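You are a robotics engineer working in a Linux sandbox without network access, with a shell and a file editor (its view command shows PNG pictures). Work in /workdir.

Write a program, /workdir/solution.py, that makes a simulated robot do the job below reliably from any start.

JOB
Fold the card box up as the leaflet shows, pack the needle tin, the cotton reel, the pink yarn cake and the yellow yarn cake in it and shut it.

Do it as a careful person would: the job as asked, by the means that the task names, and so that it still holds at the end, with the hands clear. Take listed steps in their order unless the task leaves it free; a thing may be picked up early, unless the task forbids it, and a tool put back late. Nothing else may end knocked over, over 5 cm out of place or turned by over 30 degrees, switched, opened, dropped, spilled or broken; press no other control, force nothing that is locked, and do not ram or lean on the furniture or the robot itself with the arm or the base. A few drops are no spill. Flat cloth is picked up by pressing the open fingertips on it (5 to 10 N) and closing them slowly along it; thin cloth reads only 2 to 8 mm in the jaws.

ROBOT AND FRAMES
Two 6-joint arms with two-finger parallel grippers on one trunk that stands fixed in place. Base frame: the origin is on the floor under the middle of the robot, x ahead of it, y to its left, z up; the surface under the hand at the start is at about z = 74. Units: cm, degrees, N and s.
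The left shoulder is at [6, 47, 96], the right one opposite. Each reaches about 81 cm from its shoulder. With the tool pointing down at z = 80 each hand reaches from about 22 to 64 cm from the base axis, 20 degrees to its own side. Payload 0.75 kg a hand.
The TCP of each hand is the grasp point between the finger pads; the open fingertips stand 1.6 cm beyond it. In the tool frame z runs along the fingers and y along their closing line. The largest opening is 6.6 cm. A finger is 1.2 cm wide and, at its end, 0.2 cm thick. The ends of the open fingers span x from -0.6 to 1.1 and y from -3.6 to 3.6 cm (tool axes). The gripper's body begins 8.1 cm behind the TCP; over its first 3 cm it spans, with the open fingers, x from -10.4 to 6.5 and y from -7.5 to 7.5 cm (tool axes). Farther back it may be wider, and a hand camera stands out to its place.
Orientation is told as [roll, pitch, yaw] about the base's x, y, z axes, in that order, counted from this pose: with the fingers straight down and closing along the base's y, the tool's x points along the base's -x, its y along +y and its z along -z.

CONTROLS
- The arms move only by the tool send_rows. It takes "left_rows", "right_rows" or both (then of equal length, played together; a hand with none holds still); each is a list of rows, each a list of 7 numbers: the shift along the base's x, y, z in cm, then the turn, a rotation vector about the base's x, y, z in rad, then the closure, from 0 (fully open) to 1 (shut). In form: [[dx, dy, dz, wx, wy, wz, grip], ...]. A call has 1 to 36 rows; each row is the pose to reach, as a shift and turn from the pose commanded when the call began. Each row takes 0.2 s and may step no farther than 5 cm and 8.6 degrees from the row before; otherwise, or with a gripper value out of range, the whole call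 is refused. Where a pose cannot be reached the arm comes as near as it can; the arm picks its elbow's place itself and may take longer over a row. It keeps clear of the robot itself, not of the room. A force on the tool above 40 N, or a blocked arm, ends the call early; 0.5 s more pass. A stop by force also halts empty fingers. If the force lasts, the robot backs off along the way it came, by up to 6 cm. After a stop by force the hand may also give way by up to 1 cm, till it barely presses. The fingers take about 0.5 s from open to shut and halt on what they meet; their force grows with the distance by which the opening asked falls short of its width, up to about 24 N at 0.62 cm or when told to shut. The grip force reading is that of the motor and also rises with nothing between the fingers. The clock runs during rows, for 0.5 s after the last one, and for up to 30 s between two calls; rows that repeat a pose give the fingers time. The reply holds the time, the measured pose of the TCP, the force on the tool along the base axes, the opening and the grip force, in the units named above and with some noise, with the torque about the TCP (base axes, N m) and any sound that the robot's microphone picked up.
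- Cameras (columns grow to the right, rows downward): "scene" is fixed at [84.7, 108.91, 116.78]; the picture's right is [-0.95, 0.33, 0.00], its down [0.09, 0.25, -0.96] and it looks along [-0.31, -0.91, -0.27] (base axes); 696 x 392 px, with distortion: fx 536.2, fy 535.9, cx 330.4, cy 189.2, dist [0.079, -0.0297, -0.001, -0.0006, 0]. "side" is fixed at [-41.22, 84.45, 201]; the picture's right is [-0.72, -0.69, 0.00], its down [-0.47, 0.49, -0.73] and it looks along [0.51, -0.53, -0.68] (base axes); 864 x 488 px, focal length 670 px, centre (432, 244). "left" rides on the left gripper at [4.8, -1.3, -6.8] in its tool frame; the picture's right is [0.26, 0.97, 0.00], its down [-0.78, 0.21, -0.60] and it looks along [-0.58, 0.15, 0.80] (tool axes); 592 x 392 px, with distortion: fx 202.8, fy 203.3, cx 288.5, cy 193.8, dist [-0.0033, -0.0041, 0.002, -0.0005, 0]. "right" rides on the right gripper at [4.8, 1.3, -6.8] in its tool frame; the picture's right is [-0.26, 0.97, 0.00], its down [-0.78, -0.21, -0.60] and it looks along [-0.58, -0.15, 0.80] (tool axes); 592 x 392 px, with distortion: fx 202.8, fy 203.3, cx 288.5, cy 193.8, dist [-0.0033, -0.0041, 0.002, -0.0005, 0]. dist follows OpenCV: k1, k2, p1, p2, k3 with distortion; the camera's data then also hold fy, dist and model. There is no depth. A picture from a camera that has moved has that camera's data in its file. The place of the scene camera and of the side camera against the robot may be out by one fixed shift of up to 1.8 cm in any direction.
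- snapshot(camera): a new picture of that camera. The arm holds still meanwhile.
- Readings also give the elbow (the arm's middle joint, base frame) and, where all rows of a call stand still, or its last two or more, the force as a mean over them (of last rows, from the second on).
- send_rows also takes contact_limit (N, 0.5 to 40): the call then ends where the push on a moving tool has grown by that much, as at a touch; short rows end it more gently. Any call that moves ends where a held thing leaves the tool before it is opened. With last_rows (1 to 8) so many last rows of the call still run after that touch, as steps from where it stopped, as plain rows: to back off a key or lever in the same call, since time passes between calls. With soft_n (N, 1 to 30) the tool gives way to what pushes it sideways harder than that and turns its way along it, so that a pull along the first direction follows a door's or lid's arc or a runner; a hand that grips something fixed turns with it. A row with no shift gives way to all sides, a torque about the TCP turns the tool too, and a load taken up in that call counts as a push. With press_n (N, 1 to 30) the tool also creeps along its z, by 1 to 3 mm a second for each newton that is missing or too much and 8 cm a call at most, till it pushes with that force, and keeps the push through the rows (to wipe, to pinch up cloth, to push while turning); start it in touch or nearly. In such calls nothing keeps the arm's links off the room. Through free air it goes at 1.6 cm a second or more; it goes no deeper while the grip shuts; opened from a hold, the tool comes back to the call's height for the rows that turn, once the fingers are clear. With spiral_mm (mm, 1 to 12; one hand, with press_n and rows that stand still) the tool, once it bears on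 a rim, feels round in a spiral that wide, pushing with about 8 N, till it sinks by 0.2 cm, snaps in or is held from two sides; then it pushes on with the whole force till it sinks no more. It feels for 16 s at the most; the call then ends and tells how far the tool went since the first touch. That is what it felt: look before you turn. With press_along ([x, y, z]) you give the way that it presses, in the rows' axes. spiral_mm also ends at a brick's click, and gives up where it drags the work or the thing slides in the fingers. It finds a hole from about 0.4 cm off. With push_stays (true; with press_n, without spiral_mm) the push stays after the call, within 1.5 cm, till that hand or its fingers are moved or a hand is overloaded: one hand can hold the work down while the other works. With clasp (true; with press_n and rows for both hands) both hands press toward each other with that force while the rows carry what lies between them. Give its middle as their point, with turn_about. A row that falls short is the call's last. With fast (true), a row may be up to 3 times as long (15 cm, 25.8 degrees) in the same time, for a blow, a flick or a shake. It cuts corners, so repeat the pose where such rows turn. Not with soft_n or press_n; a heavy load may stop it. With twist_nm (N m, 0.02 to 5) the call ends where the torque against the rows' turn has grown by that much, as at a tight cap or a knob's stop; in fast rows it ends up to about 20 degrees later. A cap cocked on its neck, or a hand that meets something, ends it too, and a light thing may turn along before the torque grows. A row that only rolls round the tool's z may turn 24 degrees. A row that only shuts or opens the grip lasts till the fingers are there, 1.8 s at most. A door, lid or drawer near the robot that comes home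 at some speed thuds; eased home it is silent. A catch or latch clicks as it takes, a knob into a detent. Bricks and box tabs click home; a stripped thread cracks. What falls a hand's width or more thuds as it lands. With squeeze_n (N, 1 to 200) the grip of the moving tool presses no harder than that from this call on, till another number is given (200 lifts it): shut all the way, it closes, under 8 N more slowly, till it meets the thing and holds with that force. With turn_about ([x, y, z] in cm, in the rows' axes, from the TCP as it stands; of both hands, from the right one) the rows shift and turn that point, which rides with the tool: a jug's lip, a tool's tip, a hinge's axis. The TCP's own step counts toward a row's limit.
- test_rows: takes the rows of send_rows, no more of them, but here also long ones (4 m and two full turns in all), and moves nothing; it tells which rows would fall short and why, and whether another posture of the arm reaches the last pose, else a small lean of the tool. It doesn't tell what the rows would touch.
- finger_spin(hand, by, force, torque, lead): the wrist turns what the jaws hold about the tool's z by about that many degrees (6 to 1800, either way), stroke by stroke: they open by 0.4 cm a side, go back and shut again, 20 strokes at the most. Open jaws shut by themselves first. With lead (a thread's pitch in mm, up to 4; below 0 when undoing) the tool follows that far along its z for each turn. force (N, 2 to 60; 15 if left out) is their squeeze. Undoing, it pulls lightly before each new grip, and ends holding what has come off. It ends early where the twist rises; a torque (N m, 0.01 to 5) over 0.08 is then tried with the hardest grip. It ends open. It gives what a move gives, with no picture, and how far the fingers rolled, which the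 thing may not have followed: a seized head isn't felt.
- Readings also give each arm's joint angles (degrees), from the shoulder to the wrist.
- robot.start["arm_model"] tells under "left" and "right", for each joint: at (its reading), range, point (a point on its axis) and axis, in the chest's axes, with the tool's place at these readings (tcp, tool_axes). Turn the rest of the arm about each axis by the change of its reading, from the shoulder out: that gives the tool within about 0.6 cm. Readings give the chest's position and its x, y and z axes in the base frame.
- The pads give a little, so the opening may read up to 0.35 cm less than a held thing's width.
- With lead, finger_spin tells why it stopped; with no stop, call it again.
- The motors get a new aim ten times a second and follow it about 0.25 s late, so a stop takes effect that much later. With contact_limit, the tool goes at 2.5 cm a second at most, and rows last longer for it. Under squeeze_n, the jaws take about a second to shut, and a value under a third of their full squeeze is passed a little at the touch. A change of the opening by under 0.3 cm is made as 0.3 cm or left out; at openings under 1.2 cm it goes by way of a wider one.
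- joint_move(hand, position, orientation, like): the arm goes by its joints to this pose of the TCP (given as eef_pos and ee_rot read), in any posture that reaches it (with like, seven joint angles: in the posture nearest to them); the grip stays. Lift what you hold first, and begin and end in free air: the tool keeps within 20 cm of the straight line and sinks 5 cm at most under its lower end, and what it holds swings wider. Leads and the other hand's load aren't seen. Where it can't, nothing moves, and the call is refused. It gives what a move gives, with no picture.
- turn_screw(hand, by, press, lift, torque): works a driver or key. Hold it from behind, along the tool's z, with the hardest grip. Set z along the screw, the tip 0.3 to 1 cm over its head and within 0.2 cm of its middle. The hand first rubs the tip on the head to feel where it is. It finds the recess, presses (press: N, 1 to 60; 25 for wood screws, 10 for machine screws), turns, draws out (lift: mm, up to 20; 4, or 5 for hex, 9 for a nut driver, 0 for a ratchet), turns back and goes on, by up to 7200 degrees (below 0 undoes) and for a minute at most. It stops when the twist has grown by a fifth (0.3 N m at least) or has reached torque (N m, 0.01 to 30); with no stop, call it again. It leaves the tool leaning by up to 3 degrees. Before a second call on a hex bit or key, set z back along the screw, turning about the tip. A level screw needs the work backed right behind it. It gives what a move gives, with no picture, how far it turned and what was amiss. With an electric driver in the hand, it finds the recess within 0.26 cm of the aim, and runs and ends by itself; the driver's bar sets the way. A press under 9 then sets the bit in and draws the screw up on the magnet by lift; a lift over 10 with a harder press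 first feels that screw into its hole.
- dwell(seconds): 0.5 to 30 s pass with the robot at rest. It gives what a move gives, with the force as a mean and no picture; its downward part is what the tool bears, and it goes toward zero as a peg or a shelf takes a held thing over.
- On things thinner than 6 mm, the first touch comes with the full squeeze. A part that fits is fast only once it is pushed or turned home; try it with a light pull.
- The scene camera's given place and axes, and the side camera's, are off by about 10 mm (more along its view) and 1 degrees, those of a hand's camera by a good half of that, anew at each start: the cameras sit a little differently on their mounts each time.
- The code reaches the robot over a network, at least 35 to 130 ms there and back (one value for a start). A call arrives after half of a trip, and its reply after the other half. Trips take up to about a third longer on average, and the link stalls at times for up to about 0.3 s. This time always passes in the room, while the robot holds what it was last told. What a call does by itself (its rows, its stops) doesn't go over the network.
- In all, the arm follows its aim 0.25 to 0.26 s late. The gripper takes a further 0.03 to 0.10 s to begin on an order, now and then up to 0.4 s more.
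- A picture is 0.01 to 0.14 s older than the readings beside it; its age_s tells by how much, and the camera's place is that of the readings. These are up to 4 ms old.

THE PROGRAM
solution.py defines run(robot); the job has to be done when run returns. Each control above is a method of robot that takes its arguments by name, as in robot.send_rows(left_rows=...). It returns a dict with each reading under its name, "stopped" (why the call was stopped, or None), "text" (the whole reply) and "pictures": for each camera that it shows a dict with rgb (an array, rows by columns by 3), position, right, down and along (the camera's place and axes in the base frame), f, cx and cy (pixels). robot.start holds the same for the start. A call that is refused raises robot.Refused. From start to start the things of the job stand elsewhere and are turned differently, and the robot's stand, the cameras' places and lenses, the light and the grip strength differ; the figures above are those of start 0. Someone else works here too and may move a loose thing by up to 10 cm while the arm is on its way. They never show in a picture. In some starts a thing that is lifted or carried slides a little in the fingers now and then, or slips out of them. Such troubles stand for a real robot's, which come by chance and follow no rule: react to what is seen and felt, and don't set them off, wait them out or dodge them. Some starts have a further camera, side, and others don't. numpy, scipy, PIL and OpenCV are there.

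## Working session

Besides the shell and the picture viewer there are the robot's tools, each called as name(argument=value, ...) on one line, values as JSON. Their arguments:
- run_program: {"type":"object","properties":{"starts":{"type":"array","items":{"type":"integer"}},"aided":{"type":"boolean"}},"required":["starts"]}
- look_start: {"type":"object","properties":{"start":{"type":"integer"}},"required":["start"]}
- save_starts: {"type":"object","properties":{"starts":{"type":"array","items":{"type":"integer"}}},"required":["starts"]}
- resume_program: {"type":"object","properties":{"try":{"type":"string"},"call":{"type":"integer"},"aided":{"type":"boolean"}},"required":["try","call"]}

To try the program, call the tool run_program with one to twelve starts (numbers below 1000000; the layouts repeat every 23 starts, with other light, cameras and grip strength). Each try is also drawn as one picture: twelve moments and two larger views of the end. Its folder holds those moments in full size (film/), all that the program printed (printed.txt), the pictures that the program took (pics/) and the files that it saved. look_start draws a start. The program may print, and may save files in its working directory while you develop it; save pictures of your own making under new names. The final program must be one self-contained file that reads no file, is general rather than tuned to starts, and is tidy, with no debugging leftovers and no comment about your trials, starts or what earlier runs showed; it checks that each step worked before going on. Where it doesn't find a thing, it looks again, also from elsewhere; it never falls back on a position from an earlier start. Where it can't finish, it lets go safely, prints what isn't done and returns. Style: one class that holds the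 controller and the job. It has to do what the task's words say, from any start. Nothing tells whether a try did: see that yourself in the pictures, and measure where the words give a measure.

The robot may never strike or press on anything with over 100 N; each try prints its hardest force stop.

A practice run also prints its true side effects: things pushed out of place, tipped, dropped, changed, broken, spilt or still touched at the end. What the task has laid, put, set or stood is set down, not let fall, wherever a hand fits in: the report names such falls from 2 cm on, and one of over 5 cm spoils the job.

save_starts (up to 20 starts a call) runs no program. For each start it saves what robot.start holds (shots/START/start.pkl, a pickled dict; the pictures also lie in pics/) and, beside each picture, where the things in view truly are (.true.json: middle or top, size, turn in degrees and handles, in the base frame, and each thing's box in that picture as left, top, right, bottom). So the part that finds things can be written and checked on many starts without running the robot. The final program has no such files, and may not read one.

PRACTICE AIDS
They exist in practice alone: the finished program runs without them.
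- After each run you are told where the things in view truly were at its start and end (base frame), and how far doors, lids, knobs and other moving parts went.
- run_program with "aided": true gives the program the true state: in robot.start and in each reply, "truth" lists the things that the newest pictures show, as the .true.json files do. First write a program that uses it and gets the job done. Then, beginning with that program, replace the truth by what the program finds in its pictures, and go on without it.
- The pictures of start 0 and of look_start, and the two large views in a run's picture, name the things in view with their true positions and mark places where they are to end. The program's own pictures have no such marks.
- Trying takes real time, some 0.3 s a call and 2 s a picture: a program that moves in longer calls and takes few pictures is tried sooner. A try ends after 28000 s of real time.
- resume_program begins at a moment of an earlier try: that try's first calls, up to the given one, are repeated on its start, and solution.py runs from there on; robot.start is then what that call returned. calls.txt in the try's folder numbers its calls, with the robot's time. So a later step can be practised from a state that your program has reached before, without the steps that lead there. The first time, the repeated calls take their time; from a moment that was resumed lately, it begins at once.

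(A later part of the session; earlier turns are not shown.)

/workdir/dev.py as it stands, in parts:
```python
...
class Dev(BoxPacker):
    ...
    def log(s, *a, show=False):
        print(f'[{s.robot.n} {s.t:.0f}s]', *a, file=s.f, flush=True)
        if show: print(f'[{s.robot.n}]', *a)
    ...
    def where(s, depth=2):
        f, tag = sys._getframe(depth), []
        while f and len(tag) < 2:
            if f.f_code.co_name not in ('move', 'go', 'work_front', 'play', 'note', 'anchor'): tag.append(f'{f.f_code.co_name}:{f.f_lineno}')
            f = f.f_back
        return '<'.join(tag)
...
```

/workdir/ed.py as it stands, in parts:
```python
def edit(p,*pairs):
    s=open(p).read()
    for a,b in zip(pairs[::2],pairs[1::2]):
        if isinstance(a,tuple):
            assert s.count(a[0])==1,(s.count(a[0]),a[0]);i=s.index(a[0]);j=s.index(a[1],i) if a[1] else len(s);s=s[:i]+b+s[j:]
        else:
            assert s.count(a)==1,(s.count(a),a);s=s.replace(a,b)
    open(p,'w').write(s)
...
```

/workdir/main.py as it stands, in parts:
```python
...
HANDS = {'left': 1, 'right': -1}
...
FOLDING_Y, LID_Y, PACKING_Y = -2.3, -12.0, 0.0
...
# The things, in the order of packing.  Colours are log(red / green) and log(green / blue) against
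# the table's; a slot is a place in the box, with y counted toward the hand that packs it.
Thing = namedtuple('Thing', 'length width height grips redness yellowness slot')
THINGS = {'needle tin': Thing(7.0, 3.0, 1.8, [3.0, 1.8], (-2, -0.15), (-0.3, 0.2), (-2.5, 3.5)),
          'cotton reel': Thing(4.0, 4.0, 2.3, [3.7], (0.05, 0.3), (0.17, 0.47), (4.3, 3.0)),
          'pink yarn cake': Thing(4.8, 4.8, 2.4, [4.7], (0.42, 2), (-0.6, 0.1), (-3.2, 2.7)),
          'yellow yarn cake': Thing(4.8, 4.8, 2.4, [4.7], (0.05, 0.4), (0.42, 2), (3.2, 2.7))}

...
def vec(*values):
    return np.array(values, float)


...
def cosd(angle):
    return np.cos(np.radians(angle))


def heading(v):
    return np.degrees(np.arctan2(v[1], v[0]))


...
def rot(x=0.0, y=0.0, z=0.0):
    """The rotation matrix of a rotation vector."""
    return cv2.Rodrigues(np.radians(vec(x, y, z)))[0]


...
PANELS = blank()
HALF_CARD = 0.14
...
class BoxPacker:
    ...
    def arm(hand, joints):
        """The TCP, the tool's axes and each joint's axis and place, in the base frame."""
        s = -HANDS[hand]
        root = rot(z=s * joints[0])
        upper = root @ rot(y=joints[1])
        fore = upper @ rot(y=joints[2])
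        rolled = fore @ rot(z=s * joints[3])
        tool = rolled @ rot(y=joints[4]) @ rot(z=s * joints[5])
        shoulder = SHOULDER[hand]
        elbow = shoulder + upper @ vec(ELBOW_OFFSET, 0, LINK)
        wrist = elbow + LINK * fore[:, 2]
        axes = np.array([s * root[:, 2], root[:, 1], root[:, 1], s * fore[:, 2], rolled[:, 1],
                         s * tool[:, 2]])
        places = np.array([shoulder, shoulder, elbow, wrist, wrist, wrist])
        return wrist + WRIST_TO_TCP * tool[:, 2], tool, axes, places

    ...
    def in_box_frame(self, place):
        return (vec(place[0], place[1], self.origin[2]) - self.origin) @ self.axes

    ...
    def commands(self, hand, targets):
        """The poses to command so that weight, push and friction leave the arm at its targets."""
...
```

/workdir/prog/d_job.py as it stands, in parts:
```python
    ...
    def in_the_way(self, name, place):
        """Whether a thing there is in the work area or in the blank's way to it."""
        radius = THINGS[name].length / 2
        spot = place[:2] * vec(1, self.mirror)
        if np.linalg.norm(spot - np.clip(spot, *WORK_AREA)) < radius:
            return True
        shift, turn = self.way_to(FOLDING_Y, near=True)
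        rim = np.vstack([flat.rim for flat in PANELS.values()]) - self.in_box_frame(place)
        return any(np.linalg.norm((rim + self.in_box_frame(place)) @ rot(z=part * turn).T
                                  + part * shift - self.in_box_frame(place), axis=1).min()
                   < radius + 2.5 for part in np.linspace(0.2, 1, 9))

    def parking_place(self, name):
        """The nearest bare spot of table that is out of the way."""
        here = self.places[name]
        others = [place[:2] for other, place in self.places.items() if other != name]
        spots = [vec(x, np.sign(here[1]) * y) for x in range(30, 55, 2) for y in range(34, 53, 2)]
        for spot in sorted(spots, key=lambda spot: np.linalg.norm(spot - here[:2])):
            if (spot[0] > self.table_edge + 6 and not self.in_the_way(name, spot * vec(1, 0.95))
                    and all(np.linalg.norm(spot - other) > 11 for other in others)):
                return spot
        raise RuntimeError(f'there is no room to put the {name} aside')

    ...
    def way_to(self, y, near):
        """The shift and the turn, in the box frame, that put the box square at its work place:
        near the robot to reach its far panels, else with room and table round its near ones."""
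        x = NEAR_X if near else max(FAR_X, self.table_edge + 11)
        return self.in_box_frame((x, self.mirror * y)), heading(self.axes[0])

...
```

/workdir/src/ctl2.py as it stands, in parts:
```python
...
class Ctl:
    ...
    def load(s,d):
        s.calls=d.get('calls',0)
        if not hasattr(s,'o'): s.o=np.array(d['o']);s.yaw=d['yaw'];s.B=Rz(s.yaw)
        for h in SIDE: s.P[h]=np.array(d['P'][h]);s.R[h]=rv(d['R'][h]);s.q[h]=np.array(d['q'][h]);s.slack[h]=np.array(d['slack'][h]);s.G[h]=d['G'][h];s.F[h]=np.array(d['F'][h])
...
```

```bash
cd /workdir; sed -n 381,745p prog/d_job.py
```

```text
            go([at(9.5 * cosd(low) + 0.4, 9.5 * sind(low), 30, 4.8, finger=-1)]
               + [at(9.3 * cosd(a) + 0.4, 9.3 * sind(a), 30, 4.8, 1.5 * vec(sind(a), cosd(a)), -1)
                  for a in np.linspace(low, 90, 4)[1:]], step=0.9)
            go([at(*(on_inner_wall(a) + vec(0.2, 0)), 30, 4.8, 2 * vec(cosd(a), -sind(a)), -1)
                for a in (20, 40, 60, 75)], step=0.6)

        def done():
            self.look(self.front, 0, -9, ['front wall'])
            return self.angles['front wall'] > 78 and 'click' in self.sounds

        def act(attempt):
            self.hold_floor(lambda: self.look(self.front, 0, -9))
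            if self.angles['inner wall']:
                self.travel(self.front, astride(90, 3.2, 0, (8, 0.6)))
                go([astride(90, 3.2, 0, (0, 0.6))], step=0.8)
            else:
                bend_inner_wall()
            self.angles.update(TRAY_FOLDS)
            for stage in ((90, 3.2, 3), (105, 2.8, 5), (120, 2.5, 5), (135, 2.2, 4), (150, 2.0, 3),
                          (165, 1.8, 2)):
                go([astride(*stage)], step=0.4)
            go([at(-2.7, 0.9, 0, 2.9, (0, -2), -1)], step=0.4)
            go([at(-1.5, 0.9, 0, 1.7, (0, -2), -1), at(-0.33, 0.9, 0, 0, (0, -2))], step=0.3, hold=4)
            go([at(-0.33, 0.9, 0, 0, (0, -2))], hold=8, squeeze_n=5 + attempt)
            go([at(-0.33, 0.4, 0, 0, (0, -14 - 2 * attempt))], step=0.2, hold=3)
            go([at(-0.33, 0.5, 0, 1.1, (0, -2), 0)], hold=4, squeeze_n=200)
            go([at(-0.33, 0.9, 0, 3, finger=0), at(-0.33, 7, 0, 3, finger=0)])
            if 'click' in self.sounds:
                go([Way(vec(0, -7.85, 8), lean(0, 0, 270), OPEN), Way(vec(0, -7.85, 5.9))], hold=2)
                go([Way(vec(0, -7.85, 5.7), push=vec(0, 0, -20))], hold=4)
                go([Way(vec(0, -7.85, 9), push=NO_PUSH)])
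        self.sounds = ''
        self.until(done, act)
        self.stand_by(self.back)

    @staticmethod
    def on_lid(wall, lid, along, off):
        """A point along the lid from its crease and off its middle plane, toward the inside."""
        crease = vec(0, 8.66, HALF_CARD) + rot(x=wall) @ vec(0, 5.28, 0)
        return crease + rot(x=wall + lid) @ vec(0, along, off)

    def look_at_tray(self):
        return self.look(self.front, 0, -8, ['back wall'])

    def fold_back_wall(self):
        """Tip the tray back till the lid's end stays off the table, then raise the lid from below."""
        crease = vec(0, 8.66, 0)

        def tipped(angle):
            return Way(crease + rot(x=-angle) @ (TRAY_GRIP - crease),
                       rot(x=-angle) @ lean(0, 0, 180))

        def raised(*steps):
            return [Way(self.on_lid(angle, 0, along, -0.3)) for angle, along in steps]

        def done():
            self.stand_by(self.front)
            self.look(self.back, 0, 24, ['back wall'])
            return self.angles['back wall'] > 17

        def act(attempt):
            self.stand_by(self.back)
            self.look_at_tray()
            self.bring_box(LID_Y, self.look_at_tray, near=True)
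            self.travel(self.back, Way(vec(0, 38, 16), lean(90, 50, 90), 0))
            self.grip_tray()
            most = 46 + 3 * attempt
            self.go(self.front, *map(tipped, np.linspace(0, most, 5)), step=1.5, hold=15)
            self.go(self.front, *map(tipped, np.linspace(most, 0, 5)), Way(push=vec(0, 0, -3)),
                    step=1.5, hold=3)
            self.go(self.back, Way(vec(0, 37, 0.9)), Way(vec(0, 29, 0.9)), step=1.5)
            self.go(self.back, *raised((10, 15), (20, 15), (35, 14.8), (50, 14.5), (65, 14),
                                       (80, 13.5), (88, 13.5)), step=1.2, hold=10)
            self.go(self.back, *raised((80, 13.8), (65, 13.8), (50, 13.8), (35, 13.8)),
                    Way(vec(0, 34, 8)), Way(vec(0, 38, 18)), step=1.5)
            self.go(self.front, Way(opening=2.6, push=NO_PUSH), hold=2)
            self.angles['back wall'] = 25.0
        self.until(done, act)

    def fold_on_lid(self, name, s, along, least, fold):
        """Fold a wing or the flap while the front hand holds the lid flat on the table."""
        def arc(*angles):
            return [Way(self.on_lid(angle, 0, along, 0.3) - vec(4 * s, 0, 0)) for angle in angles]

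        def look_at_lid():
            self.stand_by(self.front)
            self.look(self.back, 0, 24, ['back wall'])

        def done():
            nonlocal rest
            if not self.push[self.front].any():
                look_at_lid()
                self.bring_box(LID_Y, look_at_lid, near=s > 0)
                self.stand_by(self.back, 38)
                rest = self.angles['back wall']
                self.travel(self.front, arc(50)[0]._replace(tool=lean(270, 38, 270), opening=0))
                self.go(self.front, *arc(35, 25, 15, 5, 0), Way(push=vec(0, 0, -20)), step=1.5)
                self.angles['back wall'] = 0.0
            self.look(self.back, 4 * s, 30, [name], LID_PANELS)
            return self.angles[name] > least

        rest = self.angles['back wall']
        self.until(done, fold, 7)
        self.stand_by(self.back, 38)
        self.go(self.front, Way(push=NO_PUSH), *arc(5, 15, 25, 35, 50), step=1.5)
        self.angles['back wall'] = rest

    def fold_wing(self, s):
        name = 'wing', s

        def fold(attempt):
            more = 4 * attempt if self.angles[name] > 70 else 0
            self.fold_flank(name, self.back, 24.5, 7.7, 4.52, 10, 4.5, 158 + more, 7)
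        self.fold_on_lid(name, s, 9.56, 88, fold)

    def fold_flap(self):
        """Fold the flap not quite square, so that it will bear on the front wall from inside."""
        width = 4.58

        def at(out, up, roll=3.5, opening=OPEN, push=(0, 0)):
            middle = vec(0, 30.25 + out, up) + vec(0, -cosd(roll), sind(roll)) * opening / 2
            return Way(middle, rot(x=-roll) @ lean(0, 0, 180), opening, vec(0, -push[0], push[1]))

        def bending(angle, roll=30, opening=5, force=3.5):
            out, up = rot(z=angle)[:2, :2] @ vec(width - 1.3, -HALF_CARD) + vec(0, HALF_CARD)
            return at(out, up, roll, opening, force * vec(sind(angle), cosd(angle)))

        def go(ways, brace=0, **pace):
            held = [Way(push=vec(0, brace, -25))] * len(ways)
            self.move({self.back: ways, self.front: held}, **pace)

        def fold(attempt):
            force = 4 + 0.8 * attempt
            outside = [at(width + 0.6, 1), at(width + 0.6, 0.3), at(width + 0.6, 0, push=(0, -4))]
            touch = at(width - 0.22, 0, push=(force, -4))
            self.travel(self.back, at(width + 0.6, 9))
            if self.angles['flap'] < 25:
                go(outside, step=1.5, hold=1)
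                go([touch] + [at(width * cosd(a) - 0.22, width * sind(a), push=(force, 0))
                              for a in (10, 20, 30)], 3, step=0.33, hold=3)
                go([at(width + 1.2, 3)] + outside, step=1.5, hold=1)
                go([touch, at(width - 0.3, 0.6, 12, push=(force, 0)),
                    at(width - 0.7, 1.2, 35, push=(3.5, 1))], 3, step=0.25)
            else:
                go([at(width + 0.6, 1.2), at(width - 0.7, 1.2, 35)], step=1.5)
            go([at(width - 1.7, 1.9, 45, push=(3, 1.5))], 3, step=0.25)
            go([bending(60, 40, OPEN), bending(90, 30, OPEN), bending(118)], step=0.5, hold=2)
            self.wait(3)
            go([bending(90, force=0), bending(60, force=0), at(4, width - 1.5, 30, 5),
                at(7, 7, 30, 5)], step=1.2)
            self.angles['flap'] = 73.0
        self.fold_on_lid('flap', 0, 3.6, 52, fold)

    # Packing.

    def grasp(self, hand, name):
        """The way at which the hand can take a thing with least risk of touching anything else."""
        thing, place = THINGS[name], self.places[name]
        target = vec(*place[:2], self.origin[2] + 0.9)
        inward = heading(SHOULDER[hand] - target)
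        cameras = (place[2], place[2] + 180) if thing.length > thing.width else (
            inward + np.arange(0, 360, 15))
        body = np.array([(x, y, z) for x, half, z in ((-11.8, 3, -11), (6, 3, -8.5), (0, 7.6, -8.5))
                         for y in (half, -half)])
        others = [other[:2] for key, other in self.places.items() if key != name]
        choices = []
        for camera in cameras:
            for tilt in (0, 10, 20, 30, 40, 48, -10, -20):
                tool = lean(inward, tilt, camera)
                wrist = target - tool @ (FINGERTIP + vec(0, 0, WRIST_TO_TCP)) - SHOULDER[hand]
                roll = abs(wrapped(camera - inward))
                if np.linalg.norm(wrist) > WRIST_REACH - 0.5 or roll > 160:
                    continue
                points = target + body @ tool.T
                leaflet = np.minimum(points[:, 0] - 55, 32 - np.abs(points[:, 1])).max()
                fingers = [target[:2] + s * 4.2 * tool[:2, 1] for s in (1, -1)]
                room = min([np.linalg.norm(f - other) for f in fingers for other in others] + [6])
                cost = (abs(tilt) / 10 + 20 * abs(tool[2, 1]) + roll / 90 + max(leaflet, 0) - 2 * room
                        + max(np.abs(points[:, 1]).max() - 60, 0) + max(20 - points[:, 0].min(), 0))
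                choices.append((cost, Way(self.in_box_frame(place) + vec(0, 0, 0.9),
                                          self.axes.T @ tool * vec(1, self.mirror, 1), OPEN)))
        for _, way in sorted(choices, key=lambda choice: choice[0])[:25]:
            if self.within_reach(hand, way):
                return way
        raise RuntimeError(f'the {name} is out of reach')

    def within_reach(self, hand, way):
        rows = []
        final = self.joints_for(hand, way.tip, way.tool)
        above = self.joints_for(hand, way.tip + vec(0, 0, 10), way.tool)
        for joints in ((self.goal[hand] + above) / 2, above, final):
            load = self.deflection(hand, joints, NO_PUSH)
            rows.append(self.as_row(hand, *self.arm(hand, joints + load / 2)[:2], 0.0))
        return 'fall short' not in self.robot.test_rows(**{hand + '_rows': rows})['text']

    def sight_thing(self, name):
        """Bring the nearer hand over a thing, ready to take it, and find it anew from there."""
        for _ in range(6):
            expected = self.places[name]
            hand, other = ('left', 'right') if expected[1] > 0 else ('right', 'left')
            if abs((self.origin + self.axes @ self.aim(other).tip)[1] - expected[1]) < 35:
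                self.stand_by(other)
            way = self.grasp(hand, name)
            self.travel(hand, way._replace(tip=way.tip - 9 * way.tool[:, 2]), hold=2)
            sightings = self.find_thing(self.snapshot(hand), name)
            if sightings:
                self.places[name] = sightings[0][0]
                if np.linalg.norm((self.places[name] - expected)[:2]) < 1.5:
                    return hand
            else:
                self.search_thing(name)
        raise RuntimeError(f'the {name} does not stay in view')

    def holds(self, hand, name):
        return any(abs(self.gap(hand) - grip) < 0.55 for grip in THINGS[name].grips)

    def pick_up(self, hand, name):
        way = self.grasp(hand, name)
        self.go(hand, *[way._replace(tip=way.tip - back * way.tool[:, 2]) for back in (9, 3)], hold=1)
        self.go(hand, way._replace(tip=2 * way.tip - self.tip(hand) - 3 * way.tool[:, 2]), step=1.5)
        self.go(hand, Way(opening=0), hold=6, squeeze_n=8)
        if not self.holds(hand, name):
            raise RuntimeError(f'the {name} is not between the fingers')

    def carry(self, hand, name, goal, height, tool=None):
        """Carry the held thing at a height, set it down and let go of it."""
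        start, goal = self.aim(hand).tip, goal + vec(0, 0, 0.9)
        self.carrying = True
        try:
            self.go(hand, Way(vec(*start[:2], height)), Way(vec(*goal[:2], height), tool))
            self.go(hand, Way(goal + vec(0, 0, 2)), Way(goal), step=1.5, hold=2)
        finally:
            self.carrying = False
            self.places[name][:2] = (self.origin + self.axes @ self.tip(hand))[:2]
        if not self.holds(hand, name):
            raise RuntimeError(f'the {name} has slipped')
        self.go(hand, Way(opening=min(self.gap(hand) + 1.4, OPEN)), hold=3, squeeze_n=200)
        self.go(hand, Way(goal + vec(0, 0, 8)))

    def pack(self, name):
        """A thing is in if it was held till it stood on the box's floor, or if it's seen there."""
        def done():
            self.stand_by(self.back)
            view = self.look_at_tray()
            away = np.abs(self.in_box_frame(self.places[name])).max()
            return (set_down and away < 6) or (away < 22 and self.shows_in_box(view, name))

        def act(_):
            nonlocal set_down
            set_down = False
            if len(self.places) == len(THINGS):
                self.bring_box(PACKING_Y, self.look_at_tray)
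            hand = self.sight_thing(name)
            home = 1 if hand == self.back else -1
            x, y = THINGS[name].slot
            self.stand_by(self.front if hand == self.back else self.back)
            self.pick_up(hand, name)
            self.carry(hand, name, vec(x, home * y + 0.15, 2 * HALF_CARD),
                       self.clear_height() + 1 if hand == self.back else 9, lean(0, 0, 180))
            set_down = True

        set_down = False
        self.until(done, act, 6)
        del self.places[name]

    # Shutting.

    def shut_lid(self):
        """Raise the back wall, fold the lid over it and tuck the flap in behind the front wall."""
        def behind(tip, tilt, opening):
            return Way(tip + vec(0, cosd(tilt), -sind(tilt)) * opening / 2, lean(90, tilt, 180),
                       opening)

        def astride(lid, height=4.6, y=8.75):
            wall = vec(0, y, height)
            top = min((self.on_lid(90, lid, along, -HALF_CARD) for along in np.arange(3, 8, 0.02)),
                      key=lambda point: abs(np.linalg.norm(point - wall) - 6.5))
            return Way((wall + top) / 2, lean(90, heading((y - top[1], top[2] - height)), 180), 6.5)

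        def on_flap(lid, flap, along):
            return Way(self.on_lid(90, lid, 16.31, 0) + rot(x=90 + lid + flap) @ vec(0, along, -0.45))

        def look():
            self.stand_by(self.back)
            self.look(self.front, 0, -12, ['back wall', 'lid'], guesses=LID_STATES)

        def done():
            look()
            return self.angles['back wall'] + self.angles['lid'] > 171

        def tuck():
            front, back = self.front, self.back
            self.bring_box(PACKING_Y, look)
            self.travel(back, behind(vec(0, 33, 4), 50, 0) if self.angles['lid'] < 25
                        else astride(48, 4.6, 9.7)._replace(tip=vec(0, 22, 7)))
            self.travel(front, Way(vec(0, -12, 6), lean(270, 55, 270), 4))
            self.go(front, Way(vec(0, -8.95, 3.5)), step=1.5)
            if self.angles['lid'] < 25:
                self.go(back, *[behind(self.on_lid(a, 0, 13.5, -0.3), 50, 0)
                                for a in np.linspace(self.angles['back wall'] - 10, 90, 7)], step=1.2)
                self.go(back, *[behind(self.on_lid(90, lid, along, -0.2), tilt, opening)
                                for lid, along, tilt, opening
                                in ((15, 12, 50, 0), (28, 9, 50, 3), (38, 6.5, 48, 6.5))], step=0.8)
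            self.angles.update(LID_STATES[1])
            self.go(back, astride(48, 4.6, 9.7), astride(58, 4.5, 9.5), astride(64), astride(69),
                    step=0.8, hold=2)
            self.go(front, Way(vec(0, -13, 4.5)), Way(vec(0, -13, 11)), on_flap(69, 35, 3), step=1.2)
            self.go(front, *[on_flap(69, flap, 3) for flap in (55, 75, 95, 114)], step=0.5, hold=2)
            self.move({front: [on_flap(78, 110, 2.3)], back: [astride(78, 4.4)]}, step=0.25, hold=2)
            self.go(front, Way(vec(0, -10, 7)), Way(vec(0, -14, 10)), step=1)

        def act(_):
            leaving = astride(91.5, 4.2).tip + vec(0, 2, 3)
            if self.angles['back wall'] + self.angles['lid'] < 155:
                tuck()
            else:
                self.travel(self.back, astride(84, 4.3)._replace(tip=leaving))
                self.travel(self.front, Way(vec(0, -14, 10), lean(270, 55, 270), 4))
            self.go(self.back, astride(84, 4.3), astride(90, 4.3), astride(91.5, 4.2), step=0.25)
            self.angles.update(LID_STATES[2])
            self.go(self.front, Way(vec(0, -6, 9), lean(270, 30, 270)))
            self.go(self.front, Way(vec(0, -6, 5.5)), Way(push=vec(0, 0, -6)), step=0.5)
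            self.wait(15)
            self.go(self.back, Way(leaving - vec(0, 1.3, 2.7)), Way(leaving), step=0.5)
            self.go(self.front, Way(vec(0, -6, 8), push=NO_PUSH), step=0.5)
        self.until(done, act, 6)
        self.stand_by(self.front)

    # The job.

    def steps(self):
        return [('find the blank', self.survey),
                ('find the things', self.find_things),
                ('clear the work area', self.clear_work_area),
                ('fold up the far side', partial(self.fold_side, 1)),
                ('fold up the near side', partial(self.fold_side, -1)),
                ('fold in the ears', self.fold_ears),
                ('raise the front wall', self.raise_front_wall),
                ('lock the front wall', self.lock_front_wall),
                ('fold the back wall', self.fold_back_wall),
                ('fold the far wing', partial(self.fold_wing, 1)),
                ('fold the near wing', partial(self.fold_wing, -1)),
                ('fold the flap', self.fold_flap),
                *[(f'pack the {name}', partial(self.pack, name)) for name in THINGS],
                ('shut the lid', self.shut_lid)]

    def run(self):
        steps = self.steps()
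        for index, (_, step) in enumerate(steps):
            try:
                step()
            except (RuntimeError, self.robot.Refused) as trouble:
                self.back_off()
                print(f'Not done, as {trouble}:', ', '.join(name for name, _ in steps[index:]))
                return
        print('The box is folded, packed and shut.')


def run(robot):
    BoxPacker(robot).run()
```

```bash
cd /workdir; cat ed.py; cat mkdev.sh; cat dev.py; cat build.sh
```

```text
def edit(p,*pairs):
    s=open(p).read()
    for a,b in zip(pairs[::2],pairs[1::2]):
        if isinstance(a,tuple):
            assert s.count(a[0])==1,(s.count(a[0]),a[0]);i=s.index(a[0]);j=s.index(a[1],i) if a[1] else len(s);s=s[:i]+b+s[j:]
        else:
            assert s.count(a)==1,(s.count(a),a);s=s.replace(a,b)
    open(p,'w').write(s)
A,B,C,D='prog/a_head.py','prog/b_motion.py','prog/c_vision.py','prog/d_job.py'
#!/bin/bash
# usage: mkdev.sh [python settings] [run step]   e.g. mkdev.sh "LAST_STEP=4" 079_start5 3
./build.sh; cat main.py dev.py > solution.py; echo "$1" >> solution.py
if [ -n "$2" ]; then l=$(grep "^$3 " runs/$2*/states.txt | tail -1); echo "RESUME=($3,'$(echo $l | cut -d' ' -f3)')" >> solution.py; echo "resume at call $(echo $l | cut -d' ' -f2) of $(ls -d runs/$2*)"; fi
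python3 -m py_compile solution.py


# ---- development harness ----
import base64, pickle, sys, time, traceback
np.set_printoptions(precision=2, suppress=True, linewidth=220)
KEYS = {'front wall': 'front wall', 'wall top': 'wall top', 'inner wall': 'inner wall', 'back wall': 'back wall', 'lid': 'lid', 'flap': 'lid flap'}
def short(n): return n if isinstance(n, str) else f'{n[0]}{n[1]:+d}'
class Proxy:
    def __init__(s, robot, dev):
        s.r, s.dev, s.Refused, s.start, s.n = robot, dev, robot.Refused, robot.start, 0
    def __getattr__(s, k):
        def call(**kw):
            s.n += 1
            try: rep = getattr(s.r, k)(**kw)
            except s.Refused as e:
                s.dev.log(f'REFUSED {k} {e}'); raise
            s.dev.take(rep); s.last = rep
            return rep
        return call
class Dev(BoxPacker):
    def __init__(s, robot):
        s.T, s.shown, s.f, s.nv, s.t = {}, {}, open('log.txt', 'w'), 0, 0
        super().__init__(Proxy(robot, s)); s.take(robot.start); s.first = 0
    def take(s, rep):
        for t in rep.get('truth') or []: s.T[t['name']] = t
        s.t = rep.get('time_s', s.t)
    def log(s, *a, show=False):
        print(f'[{s.robot.n} {s.t:.0f}s]', *a, file=s.f, flush=True)
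        if show: print(f'[{s.robot.n}]', *a)
    def tname(s, n):
        if isinstance(n, str): return 'card box ' + KEYS.get(n, n)
        side = 'right' if n[1] * s.mirror > 0 else 'left'
        return f"card box {side} {'lid wing' if n[0] == 'wing' else n[0]}"
    def true_angles(s): return {n: s.T[s.tname(n)]['now'] for n in PANELS if 'now' in s.T.get(s.tname(n), {})}
    def box_error(s):
        b = s.T.get('card box')
        if not b: return f'box {s.origin} {heading(s.axes[0] * vec(1, -s.mirror, 1)):.1f}'
        yaw = heading(s.axes[:, 0] * s.mirror)
        return f"box {s.origin} err {s.origin[:2] - b['centre'][:2]} yaw {yaw:.1f} err {wrapped(yaw - b['yaw']):.1f}"
    def where(s, depth=2):
        f, tag = sys._getframe(depth), []
        while f and len(tag) < 2:
            if f.f_code.co_name not in ('move', 'go', 'work_front', 'play', 'note', 'anchor'): tag.append(f'{f.f_code.co_name}:{f.f_lineno}')
            f = f.f_back
        return '<'.join(tag)
    def note(s, reply):
        super().note(reply)
        now = {n: v for n, v in s.true_angles().items() if abs(v - s.shown.get(n, 0)) >= 1}; s.shown.update(now)
        x = ''
        for h in HANDS:
            t, a = s.tip(h), s.aim(h)
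            if t[2] < 14 or np.linalg.norm(t - a.tip) > 0.6: x += f" {h[0].upper()}{t.round(1)} d{(t - a.tip).round(1)} F{(vec(*reply[h + '_force']) @ s.axes).round(0)} o{s.gap(h)}"
        s.log(s.where(), x, ' '.join(f'{short(n)}={v}' for n, v in now.items()), ' '.join(re.findall('heard: [^.]*', reply['text'])),
              f"STOP {reply['stopped']}" if reply['stopped'] else '', 'REACH ' + reply['text'][:300] if 'out of reach' in reply['text'] else '')
    def snapshot(s, hand):
        pic = s.robot.snapshot(camera=hand)['pictures'][hand]; s.nv += 1
        with open(f'view{s.robot.n:03d}.pkl', 'wb') as f:
            pickle.dump(dict(hand=hand, pic={**pic, 'rgb': cv2.imencode('.png', pic['rgb'])[1]}, state=s.state(), truth=dict(s.T), where=s.where()), f)
        return s.read_picture(hand, pic)
    def state(s):
        return {k: v for k, v in s.__dict__.items() if k not in ('robot', 'surveyed', 'f', 'T', 'shown', 'first', 'readings')} | {
            'calls': s.robot.n, 'readings': {k: v for k, v in s.readings.items() if k not in ('pictures', 'truth', 'text')}}
    def fit_box(s, *a, **kw):
        s.lastfit = fit = super().fit_box(*a, **kw); return fit
    def match_box(s, view, steady, panels, hinges, guesses):
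        ok = super().match_box(view, steady, panels, hinges, guesses); fit = s.__dict__.pop('lastfit'); T = s.true_angles()
        s.log(f'LOOK ok={ok} share {fit.share:.2f} n={len(fit.points)} sig {fit.sigma[[0, 1, 5]]}', s.box_error(),
              ' '.join(f"{short(n)} {fit.angles[n]:.0f}±{g:.1f}/{T.get(n)}" for n, g in zip(hinges, fit.sigma[6:])))
        return ok
    def find_blank(s, views):
        t = time.process_time(); ok = super().find_blank(views); s.__dict__.pop('lastfit', None)
        s.log('BLANK', ok, s.mirror, s.box_error(), s.offsets, s.mounts, 'edge', s.table_edge, f'cpu {time.process_time() - t:.0f}'); return ok
    def calibrate(s, fits, fingers):
        e = super().calibrate(fits, fingers); s.log(f'CAL {e:.2f} fits', [(f.view.hand[0], len(f.points)) for f in fits]); return e
    def find_thing(s, view, name, *a, **kw):
        r = super().find_thing(view, name, *a, **kw); t = s.T.get(name)
        if r or 'find_things' not in s.where(): s.log('THING', name, [(p.round(1), round(e, 2)) for p, e in r], t and (t['centre'], t['yaw']))
        return r
    def back_off(s):
        s.log('MISHAP', ' | '.join(f'{f.name}:{f.lineno}' for f in traceback.extract_tb(sys.exc_info()[2])), sys.exc_info()[1], show=True)
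        s.mishaps = getattr(s, 'mishaps', 0) + 1
        super().back_off()
        if s.mishaps > MAX_MISHAPS: raise Enough
    def steps(s):
        def wrap(i, name, step):
            def f():
                if i > LAST_STEP: raise Enough
                s.log(f'STEP {i} {name}'); step(); s.__dict__.pop('lastfit', None)
                with open('states.txt', 'a') as g: print(i + 1, s.robot.n, base64.b64encode(pickle.dumps(s.state())).decode(), file=g)
                s.log(f'DONE {i} {name}', s.box_error(), ' '.join(f'{short(n)}={v}' for n, v in s.true_angles().items() if abs(v) > 3))
            return name, f
        return [wrap(i, *st) for i, st in enumerate(super().steps())][s.first:]
class Enough(Exception): pass
MAX_MISHAPS, LAST_STEP, RESUME, FRESH = 6, 99, None, False
def run(robot):
    d = Dev(robot)
    if RESUME:
        st = pickle.loads(base64.b64decode(RESUME[1])); d.first = RESUME[0]; d.robot.n = st.pop('calls')
        if 'left_joint angles' in robot.start: st.pop('readings')
        d.__dict__.update(st)
        if FRESH:
            d.start_from_readings(); d.opening = {h: d.gap(h) for h in HANDS}
    try: d.run()
    except Enough: print('enough')
    except Exception:
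        d.log('CRASH', traceback.format_exc(), show=True)
    print(f't={d.t:.0f}', ' '.join(f'{short(n)}={v}' for n, v in d.true_angles().items() if abs(v) > 3))
#!/bin/bash
cat prog/a_head.py prog/b_motion.py prog/c_vision.py prog/d_job.py > main.py
```

```bash
cd /workdir; cat > e1.py <<'EOF'
from ed import *
edit(B, """        s = -HANDS[hand]
        joints = vec(s * heading(wrist), pitch - kink, bend + kink, s * heading(rest[:, 2]),
                     np.degrees(np.arccos(rest[2, 2])), s * heading((-rest[2, 0], rest[2, 1])))
""", """        s, flip = -HANDS[hand], -1 if rest[0, 2] < 0 and rest[2, 2] > cosd(40) else 1
        joints = vec(s * heading(wrist), pitch - kink, bend + kink, s * heading(flip * rest[:, 2]),
                     flip * np.degrees(np.arccos(rest[2, 2])),
                     s * heading(flip * vec(-rest[2, 0], rest[2, 1])))
""")
edit(A, "the table's; a slot is a place in the box, with y counted toward the hand that packs it.",
 "the table's; a slot is a place in the box, with y counted to the robot's left.",
 "(-2.5, 3.5)", "(-2.5, -3.5)", "(4.3, 3.0)", "(4.3, -3.0)", "(-3.2, 2.7)", "(-3.0, 2.7)", "(3.2, 2.7)", "(3.6, 2.7)")
edit(D, """            home = 1 if hand == self.back else -1
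            x, y = THINGS[name].slot
""", """            x, y = THINGS[name].slot
""", "vec(x, home * y + 0.15, 2 * HALF_CARD)", "vec(x, self.mirror * y + 0.15, 2 * HALF_CARD)",
("        shift, turn = self.way_to(FOLDING_Y, near=True)\n        rim", "    def parking_place"),
"""        shift, turn = self.way_to(FOLDING_Y, near=True)
        rim = np.vstack([flat.rim for flat in PANELS.values()])
        swept = np.vstack([rim @ rot(z=part * turn).T + part * shift
                           for part in np.linspace(0.2, 1, 9)])
        return np.linalg.norm(swept - self.in_box_frame(place), axis=1).min() < radius + 2.5

""")
edit('dev.py', "    def snapshot(s, hand):", """    def commands(s, hand, targets):
        J = np.array([t[0] for t in targets])
        if np.abs(J[:, 3]).max() > 80 or J[:, 4].min() < 15: s.log('WRIST', s.where(3), hand, 'j4', J[:, 3].min().round(), J[:, 3].max().round(), 'j5', J[:, 4].min().round(), J[:, 4].max().round(), 'now', s.joints(hand).round())
        return super().commands(hand, targets)
    def snapshot(s, hand):""")
EOF
python3 e1.py; ./mkdev.sh "MAX_MISHAPS=8"; python3 - <<'EOF'
import pickle,glob
for s in range(23):
    try:
        import json
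        f=glob.glob(f'/workdir/shots/{s}/pics/*scene.true.json')+glob.glob(f'/workdir/shots/{s}/*scene.true.json')
        d=json.load(open(f[0]))
        L=d if isinstance(d,list) else d.get('things',d)
        print(s,[(t['name'][:6],[round(v) for v in t['centre'][:2]]) for t in L if t['name'] in('needle tin','cotton reel','pink yarn cake','yellow yarn cake','card box')])
    except Exception as e: print(s,e)
EOF
```

```text
0 [('card b', [44, -12]), ('needle', [61, -35]), ('cotton', [46, -46]), ('pink y', [65, 21]), ('yellow', [65, 31])]
1 [('card b', [37, -12]), ('needle', [63, -45]), ('cotton', [30, -53]), ('pink y', [29, 36]), ('yellow', [49, 31])]
2 [('card b', [34, -10]), ('needle', [42, -38]), ('cotton', [43, -31]), ('pink y', [25, 36]), ('yellow', [59, 35])]
3 [('card b', [35, -10]), ('needle', [54, -44]), ('cotton', [24, -45]), ('pink y', [62, 30]), ('yellow', [33, 36])]
4 [('card b', [47, -14]), ('needle', [46, -46]), ('cotton', [29, -47]), ('pink y', [39, 31]), ('yellow', [64, 23])]
5 [('card b', [39, -5]), ('needle', [43, -33]), ('cotton', [59, -24]), ('pink y', [40, 35]), ('yellow', [54, 32])]
6 [('card b', [44, -10]), ('needle', [59, -46]), ('cotton', [24, -21]), ('pink y', [38, 37]), ('yellow', [57, 37])]
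7 [('card b', [45, 0]), ('needle', [41, -40]), ('cotton', [62, -49]), ('pink y', [56, 38]), ('yellow', [36, 40])]
8 [('card b', [37, -7]), ('needle', [38, -38]), ('cotton', [27, -43]), ('pink y', [35, 34]), ('yellow', [40, 48])]
9 [('card b', [34, -6]), ('needle', [36, -35]), ('cotton', [58, -22]), ('pink y', [43, 34]), ('yellow', [42, 56])]
10 [('card b', [40, -5]), ('needle', [34, -44]), ('cotton', [31, -26]), ('pink y', [32, 38]), ('yellow', [48, 39])]
11 [('card b', [34, 4]), ('needle', [36, -35]), ('cotton', [37, -21]), ('pink y', [29, 50]), ('yellow', [48, 32])]
12 [('card b', [42, -1]), ('needle', [43, -35]), ('cotton', [51, -46]), ('pink y', [49, 34]), ('yellow', [65, 24])]
13 [('card b', [48, -7]), ('needle', [55, -49]), ('cotton', [46, -50]), ('pink y', [52, 33]), ('yellow', [41, 46])]
14 [('card b', [43, -5]), ('needle', [59, -45]), ('cotton', [49, -44]), ('pink y', [38, 33]), ('yellow', [50, 27])]
15 [('card b', [42, -13]), ('needle', [46, -49]), ('cotton', [60, -27]), ('pink y', [36, 38]), ('yellow', [59, 33])]
16 [('card b', [34, -8]), ('needle', [31, -47]), ('cotton', [52, -47]), ('pink y', [38, 38]), ('yellow', [56, 29])]
17 [('card b', [43, -11]), ('needle', [47, -40]), ('cotton', [73, -43]), ('pink y', [68, 30]), ('yellow', [52, 33])]
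18 [('card b', [34, -6]), ('needle', [43, -38]), ('cotton', [58, -34]), ('pink y', [54, 37]), ('yellow', [28, 37])]
19 [('card b', [48, -6]), ('needle', [36, -37]), ('cotton', [44, -55]), ('pink y', [36, 34]), ('yellow', [44, 31])]
20 [('card b', [45, -6]), ('needle', [38, -53]), ('cotton', [34, -27]), ('pink y', [41, 30]), ('yellow', [54, 30])]
21 [('card b', [32, -5]), ('needle', [48, -36]), ('cotton', [33, -36]), ('pink y', [40, 50]), ('yellow', [36, 33])]
22 [('card b', [38, -4]), ('needle', [52, -32]), ('cotton', [25, -33]), ('pink y', [54, 34]), ('yellow', [46, 42])]
```

run_program(starts=[23,27,29,30,32,38,40,25,42,44,36,24], aided=true)

```text
start 23: the program ran to its end; ended at 933 s after 453 calls; force stops 0; side effects: none; picture: runs/093_start23/film.png
truly, at the start (base frame, cm): card box middle [43.7, -12.0, 74.1], turned 3.0 degrees; needle tin middle [60.7, -34.8, 74.9], turned 4.0 degrees; card box inside top [43.7, -11.8, 74.3], turned 3.0 degrees; cotton reel middle [46.2, -46.2, 75.1], turned 86.0 degrees; pink yarn cake middle [65.2, 21.0, 75.2], turned 3.0 degrees; yellow yarn cake middle [64.8, 30.6, 75.2], turned 90.0 degrees; card box left lid wing middle [32.7, 9.9, 74.1], turned to 0.0 degrees (shut 90.0, open 0.0); card box left back ear middle [32.3, -1.4, 74.1], turned to 0.0 degrees (shut 90.0, open 0.0); card box lid middle [42.4, 10.1, 74.1], turned to 0.0 degrees (shut 90.0, open 0.0); card box back wall middle [43.1, -0.7, 74.1], turned to -0.0 degrees (shut 90.0, open 0.0); card box lid flap middle [41.8, 20.4, 74.1], turned to 0.0 degrees (shut 90.0, open 0.0); card box left side middle [32.9, -12.6, 74.1], turned to -0.0 degrees (shut 90.0, open 0.0); card box right lid wing middle [52.1, 11.0, 74.1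], turned to 0.0 degrees (shut 90.0, open 0.0); card box right back ear middle [53.8, -0.1, 74.1], turned to 0.0 degrees (shut 90.0, open 0.0); card box left front ear middle [33.6, -23.9, 74.1], turned to -0.0 degrees (shut 90.0, open 0.0); card box front wall middle [44.4, -23.3, 74.1], turned to -0.0 degrees (shut 90.0, open 0.0)
truly, at the end (base frame, cm): card box middle [39.7, -11.5, 74.1], turned 1.0 degrees; needle tin middle [60.7, -34.8, 74.9], turned 4.0 degrees; card box inside top [39.7, -11.4, 74.3], turned 1.0 degrees; cotton reel middle [46.2, -46.2, 75.1], turned 86.0 degrees; pink yarn cake middle [65.2, 21.0, 75.2], turned 3.0 degrees; yellow yarn cake middle [64.8, 30.6, 75.2], turned 90.0 degrees; card box lid flap middle [39.3, 18.3, 85.0], turned to 1.0 degrees (shut 90.0, open 0.0); card box right lid wing middle [46.9, 8.6, 82.3], turned to 94.9 degrees (shut 90.0, open 0.0); card box lid middle [39.4, 9.1, 80.3], turned to -0.4 degrees (shut 90.0, open 0.0); card box left lid wing middle [31.9, 8.4, 82.3], turned to 95.4 degrees (shut 90.0, open 0.0); card box back wall middle [39.6, -0.5, 75.4], turned to 27.4 degrees (shut 90.0, open 0.0); card box right back ear middle [44.8, -3.1, 76.8], turned to 88.9 degrees (shut 90.0, open 0.0); card box left back ear middle [34.4, -3.3, 76.8], turned to 89.2 degrees (shut 90.0, open 0.0); card box right side middle [47.9, -11.4, 76.8], turned to 90.2 degrees (shut 90.0, open 0.0); card box left side middle [31.6, -11.7, 76.8], turned to 89.8 degrees (shut 90.0, open 0.0); card box wall top middle [39.9, -19.9, 79.5], turned to 87.0 degrees (shut 90.0, open 0.0)
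truly, parts that move: card box left lid wing turns from 90 (shut) to 0 (open) degrees: 0 at the start, 0 to 161.1 on the way, 95.4 at the end; card box left back ear turns from 90 (shut) to 0 (open) degrees: 0 at the start, -56.2 to 156.1 on the way, 89.2 at the end; card box lid turns from 90 (shut) to 0 (open) degrees: 0 at the start, -1.5 to 10.4 on the way, -0.4 at the end; card box back wall turns from 90 (shut) to 0 (open) degrees: -0 at the start, -0.8 to 31.1 on the way, 27.4 at the end; card box lid flap turns from 90 (shut) to 0 (open) degrees: 0 at the start, 0 to 1.4 on the way, 1 at the end; card box left side turns from 90 (shut) to 0 (open) degrees: -0 at the start, -0 to 154.1 on the way, 89.8 at the end; card box right lid wing turns from 90 (shut) to 0 (open) degrees: 0 at the start, 0 to 160.9 on the way, 94.9 at the end; card box right back ear turns from 90 (shut) to 0 (open) degrees: 0 at the start, -54.1 to 155.4 on the way, 88.9 at the end
[449] MISHAP run:1501 | f:1602 | fold_flap:1303 | fold_on_lid:1254 | until:784 it did not work in several tries
Not done, as it did not work in several tries: fold the flap, pack the needle tin, pack the cotton reel, pack the pink yarn cake, pack the yellow yarn cake, shut the lid
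t=933 front wall=89.5 wall top=87.0 inner wall=92.2 back wall=27.4 side+1=90.2 front ear+1=89.6 back ear+1=88.9 wing+1=94.9 side-1=89.8 front ear-1=89.6 back ear-1=89.2 wing-1=95.4

start 27: the program ran to its end; ended at 1056 s after 510 calls; force stops 0; side effects: none; picture: runs/093_start27/film.png
truly, at the start (base frame, cm): card box middle [46.9, -14.5, 74.1], turned 6.0 degrees; needle tin middle [45.5, -46.3, 74.9], turned 17.0 degrees; card box inside top [46.8, -14.3, 74.3], turned 6.0 degrees; cotton reel middle [29.3, -47.2, 75.1], turned -135.0 degrees; pink yarn cake middle [39.2, 30.6, 75.2], turned 61.0 degrees; yellow yarn cake middle [64.1, 23.2, 75.2], turned -98.0 degrees; card box left lid wing middle [34.7, 6.8, 74.1], turned to 0.0 degrees (shut 90.0, open 0.0); card box lid middle [44.5, 7.5, 74.1], turned to 0.0 degrees (shut 90.0, open 0.0); card box left back ear middle [34.9, -4.5, 74.1], turned to 0.0 degrees (shut 90.0, open 0.0); card box back wall middle [45.6, -3.2, 74.1], turned to -0.0 degrees (shut 90.0, open 0.0); card box lid flap middle [43.4, 17.8, 74.1], turned to 0.0 degrees (shut 90.0, open 0.0); card box left front ear middle [37.3, -26.8, 74.1], turned to -0.0 degrees (shut 90.0, open 0.0); card box left side middle [36.1, -15.6, 74.1], turned to -0.0 degrees (shut 90.0, open 0.0); card box right lid wing middle [54.1, 8.9, 74.1], turned to 0.0 degrees (shut 90.0, open 0.0); card box front wall middle [48.1, -25.7, 74.1], turned to -0.0 degrees (shut 90.0, open 0.0); card box wall top middle [48.4, -28.7, 74.1], turned to -0.0 degrees (shut 90.0, open 0.0)
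truly, at the end (base frame, cm): card box middle [39.8, -0.6, 74.1], turned 0.0 degrees; needle tin middle [37.4, -3.7, 75.2], turned 1.0 degrees; card box inside top [39.8, -0.4, 74.3], turned 0.0 degrees; cotton reel middle [43.9, -3.3, 75.4], turned -133.0 degrees; pink yarn cake middle [36.9, 2.2, 75.5], turned 69.0 degrees; yellow yarn cake middle [42.0, 2.4, 75.5], turned -78.0 degrees; card box wall top middle [39.8, -8.9, 79.5], turned to 86.1 degrees (shut 90.0, open 0.0); card box front wall middle [39.8, -9.2, 76.8], turned to 89.5 degrees (shut 90.0, open 0.0); card box inner wall middle [39.8, -8.5, 76.9], turned to 93.1 degrees (shut 90.0, open 0.0); card box lid flap middle [39.8, -8.1, 77.2], turned to 87.3 degrees (shut 90.0, open 0.0); card box left front ear middle [34.6, -8.9, 76.8], turned to 89.6 degrees (shut 90.0, open 0.0); card box right front ear middle [45.0, -8.9, 76.8], turned to 89.6 degrees (shut 90.0, open 0.0); card box lid middle [39.7, 0.2, 79.4], turned to 92.4 degrees (shut 90.0, open 0.0); card box back wall middle [39.7, 8.2, 76.8], turned to 87.7 degrees (shut 90.0, open 0.0); card box right back ear middle [45.0, 7.8, 76.8], turned to 89.5 degrees (shut 90.0, open 0.0); card box left back ear middle [34.5, 7.8, 76.8], turned to 89.6 degrees (shut 90.0, open 0.0)
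truly, parts that move: card box left lid wing turns from 90 (shut) to 0 (open) degrees: 0 at the start, 0 to 163.5 on the way, 96.9 at the end; card box lid turns from 90 (shut) to 0 (open) degrees: 0 at the start, -1.9 to 92.4 on the way, 92.4 at the end; card box left back ear turns from 90 (shut) to 0 (open) degrees: 0 at the start, -61.7 to 156.3 on the way, 89.6 at the end; card box back wall turns from 90 (shut) to 0 (open) degrees: -0 at the start, -0.7 to 90.5 on the way, 87.7 at the end; card box lid flap turns from 90 (shut) to 0 (open) degrees: 0 at the start, 0 to 132.5 on the way, 87.3 at the end; card box left front ear turns from 90 (shut) to 0 (open) degrees: -0 at the start, -61.7 to 156.2 on the way, 89.6 at the end; card box left side turns from 90 (shut) to 0 (open) degrees: -0 at the start, -0 to 155.8 on the way, 90.1 at the end; card box right lid wing turns from 90 (shut) to 0 (open) degrees: 0 at the start, 0 to 164.7 on the way, 97.5 at the end
The box is folded, packed and shut.
t=1056 front wall=89.5 wall top=86.1 inner wall=93.1 back wall=87.7 lid=92.4 flap=87.3 side+1=89.5 front ear+1=89.6 back ear+1=89.5 wing+1=97.5 side-1=90.1 front ear-1=89.6 back ear-1=89.6 wing-1=96.9

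start 29: the program ran to its end; ended at 1305 s after 885 calls; force stops 0; side effects: none; picture: runs/093_start29/film.png
truly, at the start (base frame, cm): card box middle [44.0, -10.0, 74.1], turned 171.0 degrees; needle tin middle [58.7, -46.3, 74.9], turned -111.0 degrees; card box inside top [44.0, -10.2, 74.3], turned 171.0 degrees; cotton reel middle [24.2, -21.4, 75.1], turned 126.0 degrees; pink yarn cake middle [38.4, 36.7, 75.2], turned 55.0 degrees; yellow yarn cake middle [57.1, 36.7, 75.2], turned -28.0 degrees; card box back wall middle [42.2, -21.2, 74.1], turned to -0.0 degrees (shut 90.0, open 0.0); card box right back ear middle [31.6, -19.5, 74.1], turned to 0.0 degrees (shut 90.0, open 0.0); card box lid middle [40.6, -31.9, 74.1], turned to 0.0 degrees (shut 90.0, open 0.0); card box right lid wing middle [30.9, -30.7, 74.1], turned to 0.0 degrees (shut 90.0, open 0.0); card box left back ear middle [52.9, -22.8, 74.1], turned to 0.0 degrees (shut 90.0, open 0.0); card box left lid wing middle [50.1, -33.8, 74.1], turned to 0.0 degrees (shut 90.0, open 0.0); card box right side middle [33.3, -8.4, 74.1], turned to -0.0 degrees (shut 90.0, open 0.0); card box left side middle [54.7, -11.7, 74.1], turned to -0.0 degrees (shut 90.0, open 0.0); card box lid flap middle [38.9, -42.1, 74.1], turned to 0.0 degrees (shut 90.0, open 0.0); card box right front ear middle [35.1, 2.8, 74.1], turned to -0.0 degrees (shut 90.0, open 0.0)
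truly, at the end (base frame, cm): card box middle [44.0, -10.0, 74.1], turned 171.0 degrees; needle tin middle [58.7, -46.3, 74.9], turned -111.0 degrees; card box inside top [44.0, -10.2, 74.3], turned 171.0 degrees; cotton reel middle [24.2, -21.4, 75.1], turned 126.0 degrees; pink yarn cake middle [38.4, 36.7, 75.2], turned 55.0 degrees; yellow yarn cake middle [57.1, 36.7, 75.2], turned -28.0 degrees; card box inner wall middle [46.7, 7.0, 74.1], turned to -0.0 degrees (shut 90.0, open 0.0); card box lid flap middle [38.9, -42.1, 74.1], turned to 0.0 degrees (shut 90.0, open 0.0); card box wall top middle [46.2, 4.1, 74.1], turned to -0.0 degrees (shut 90.0, open 0.0); card box lid middle [40.6, -31.9, 74.1], turned to 0.0 degrees (shut 90.0, open 0.0); card box front wall middle [45.8, 1.1, 74.1], turned to -0.0 degrees (shut 90.0, open 0.0); card box left lid wing middle [50.1, -33.8, 74.1], turned to 0.0 degrees (shut 90.0, open 0.0); card box right lid wing middle [30.9, -30.7, 74.1], turned to 0.0 degrees (shut 90.0, open 0.0); card box right front ear middle [35.1, 2.8, 74.1], turned to -0.0 degrees (shut 90.0, open 0.0); card box left front ear middle [56.4, -0.6, 74.1], turned to -0.0 degrees (shut 90.0, open 0.0); card box back wall middle [42.2, -21.2, 74.1], turned to -0.0 degrees (shut 90.0, open 0.0)
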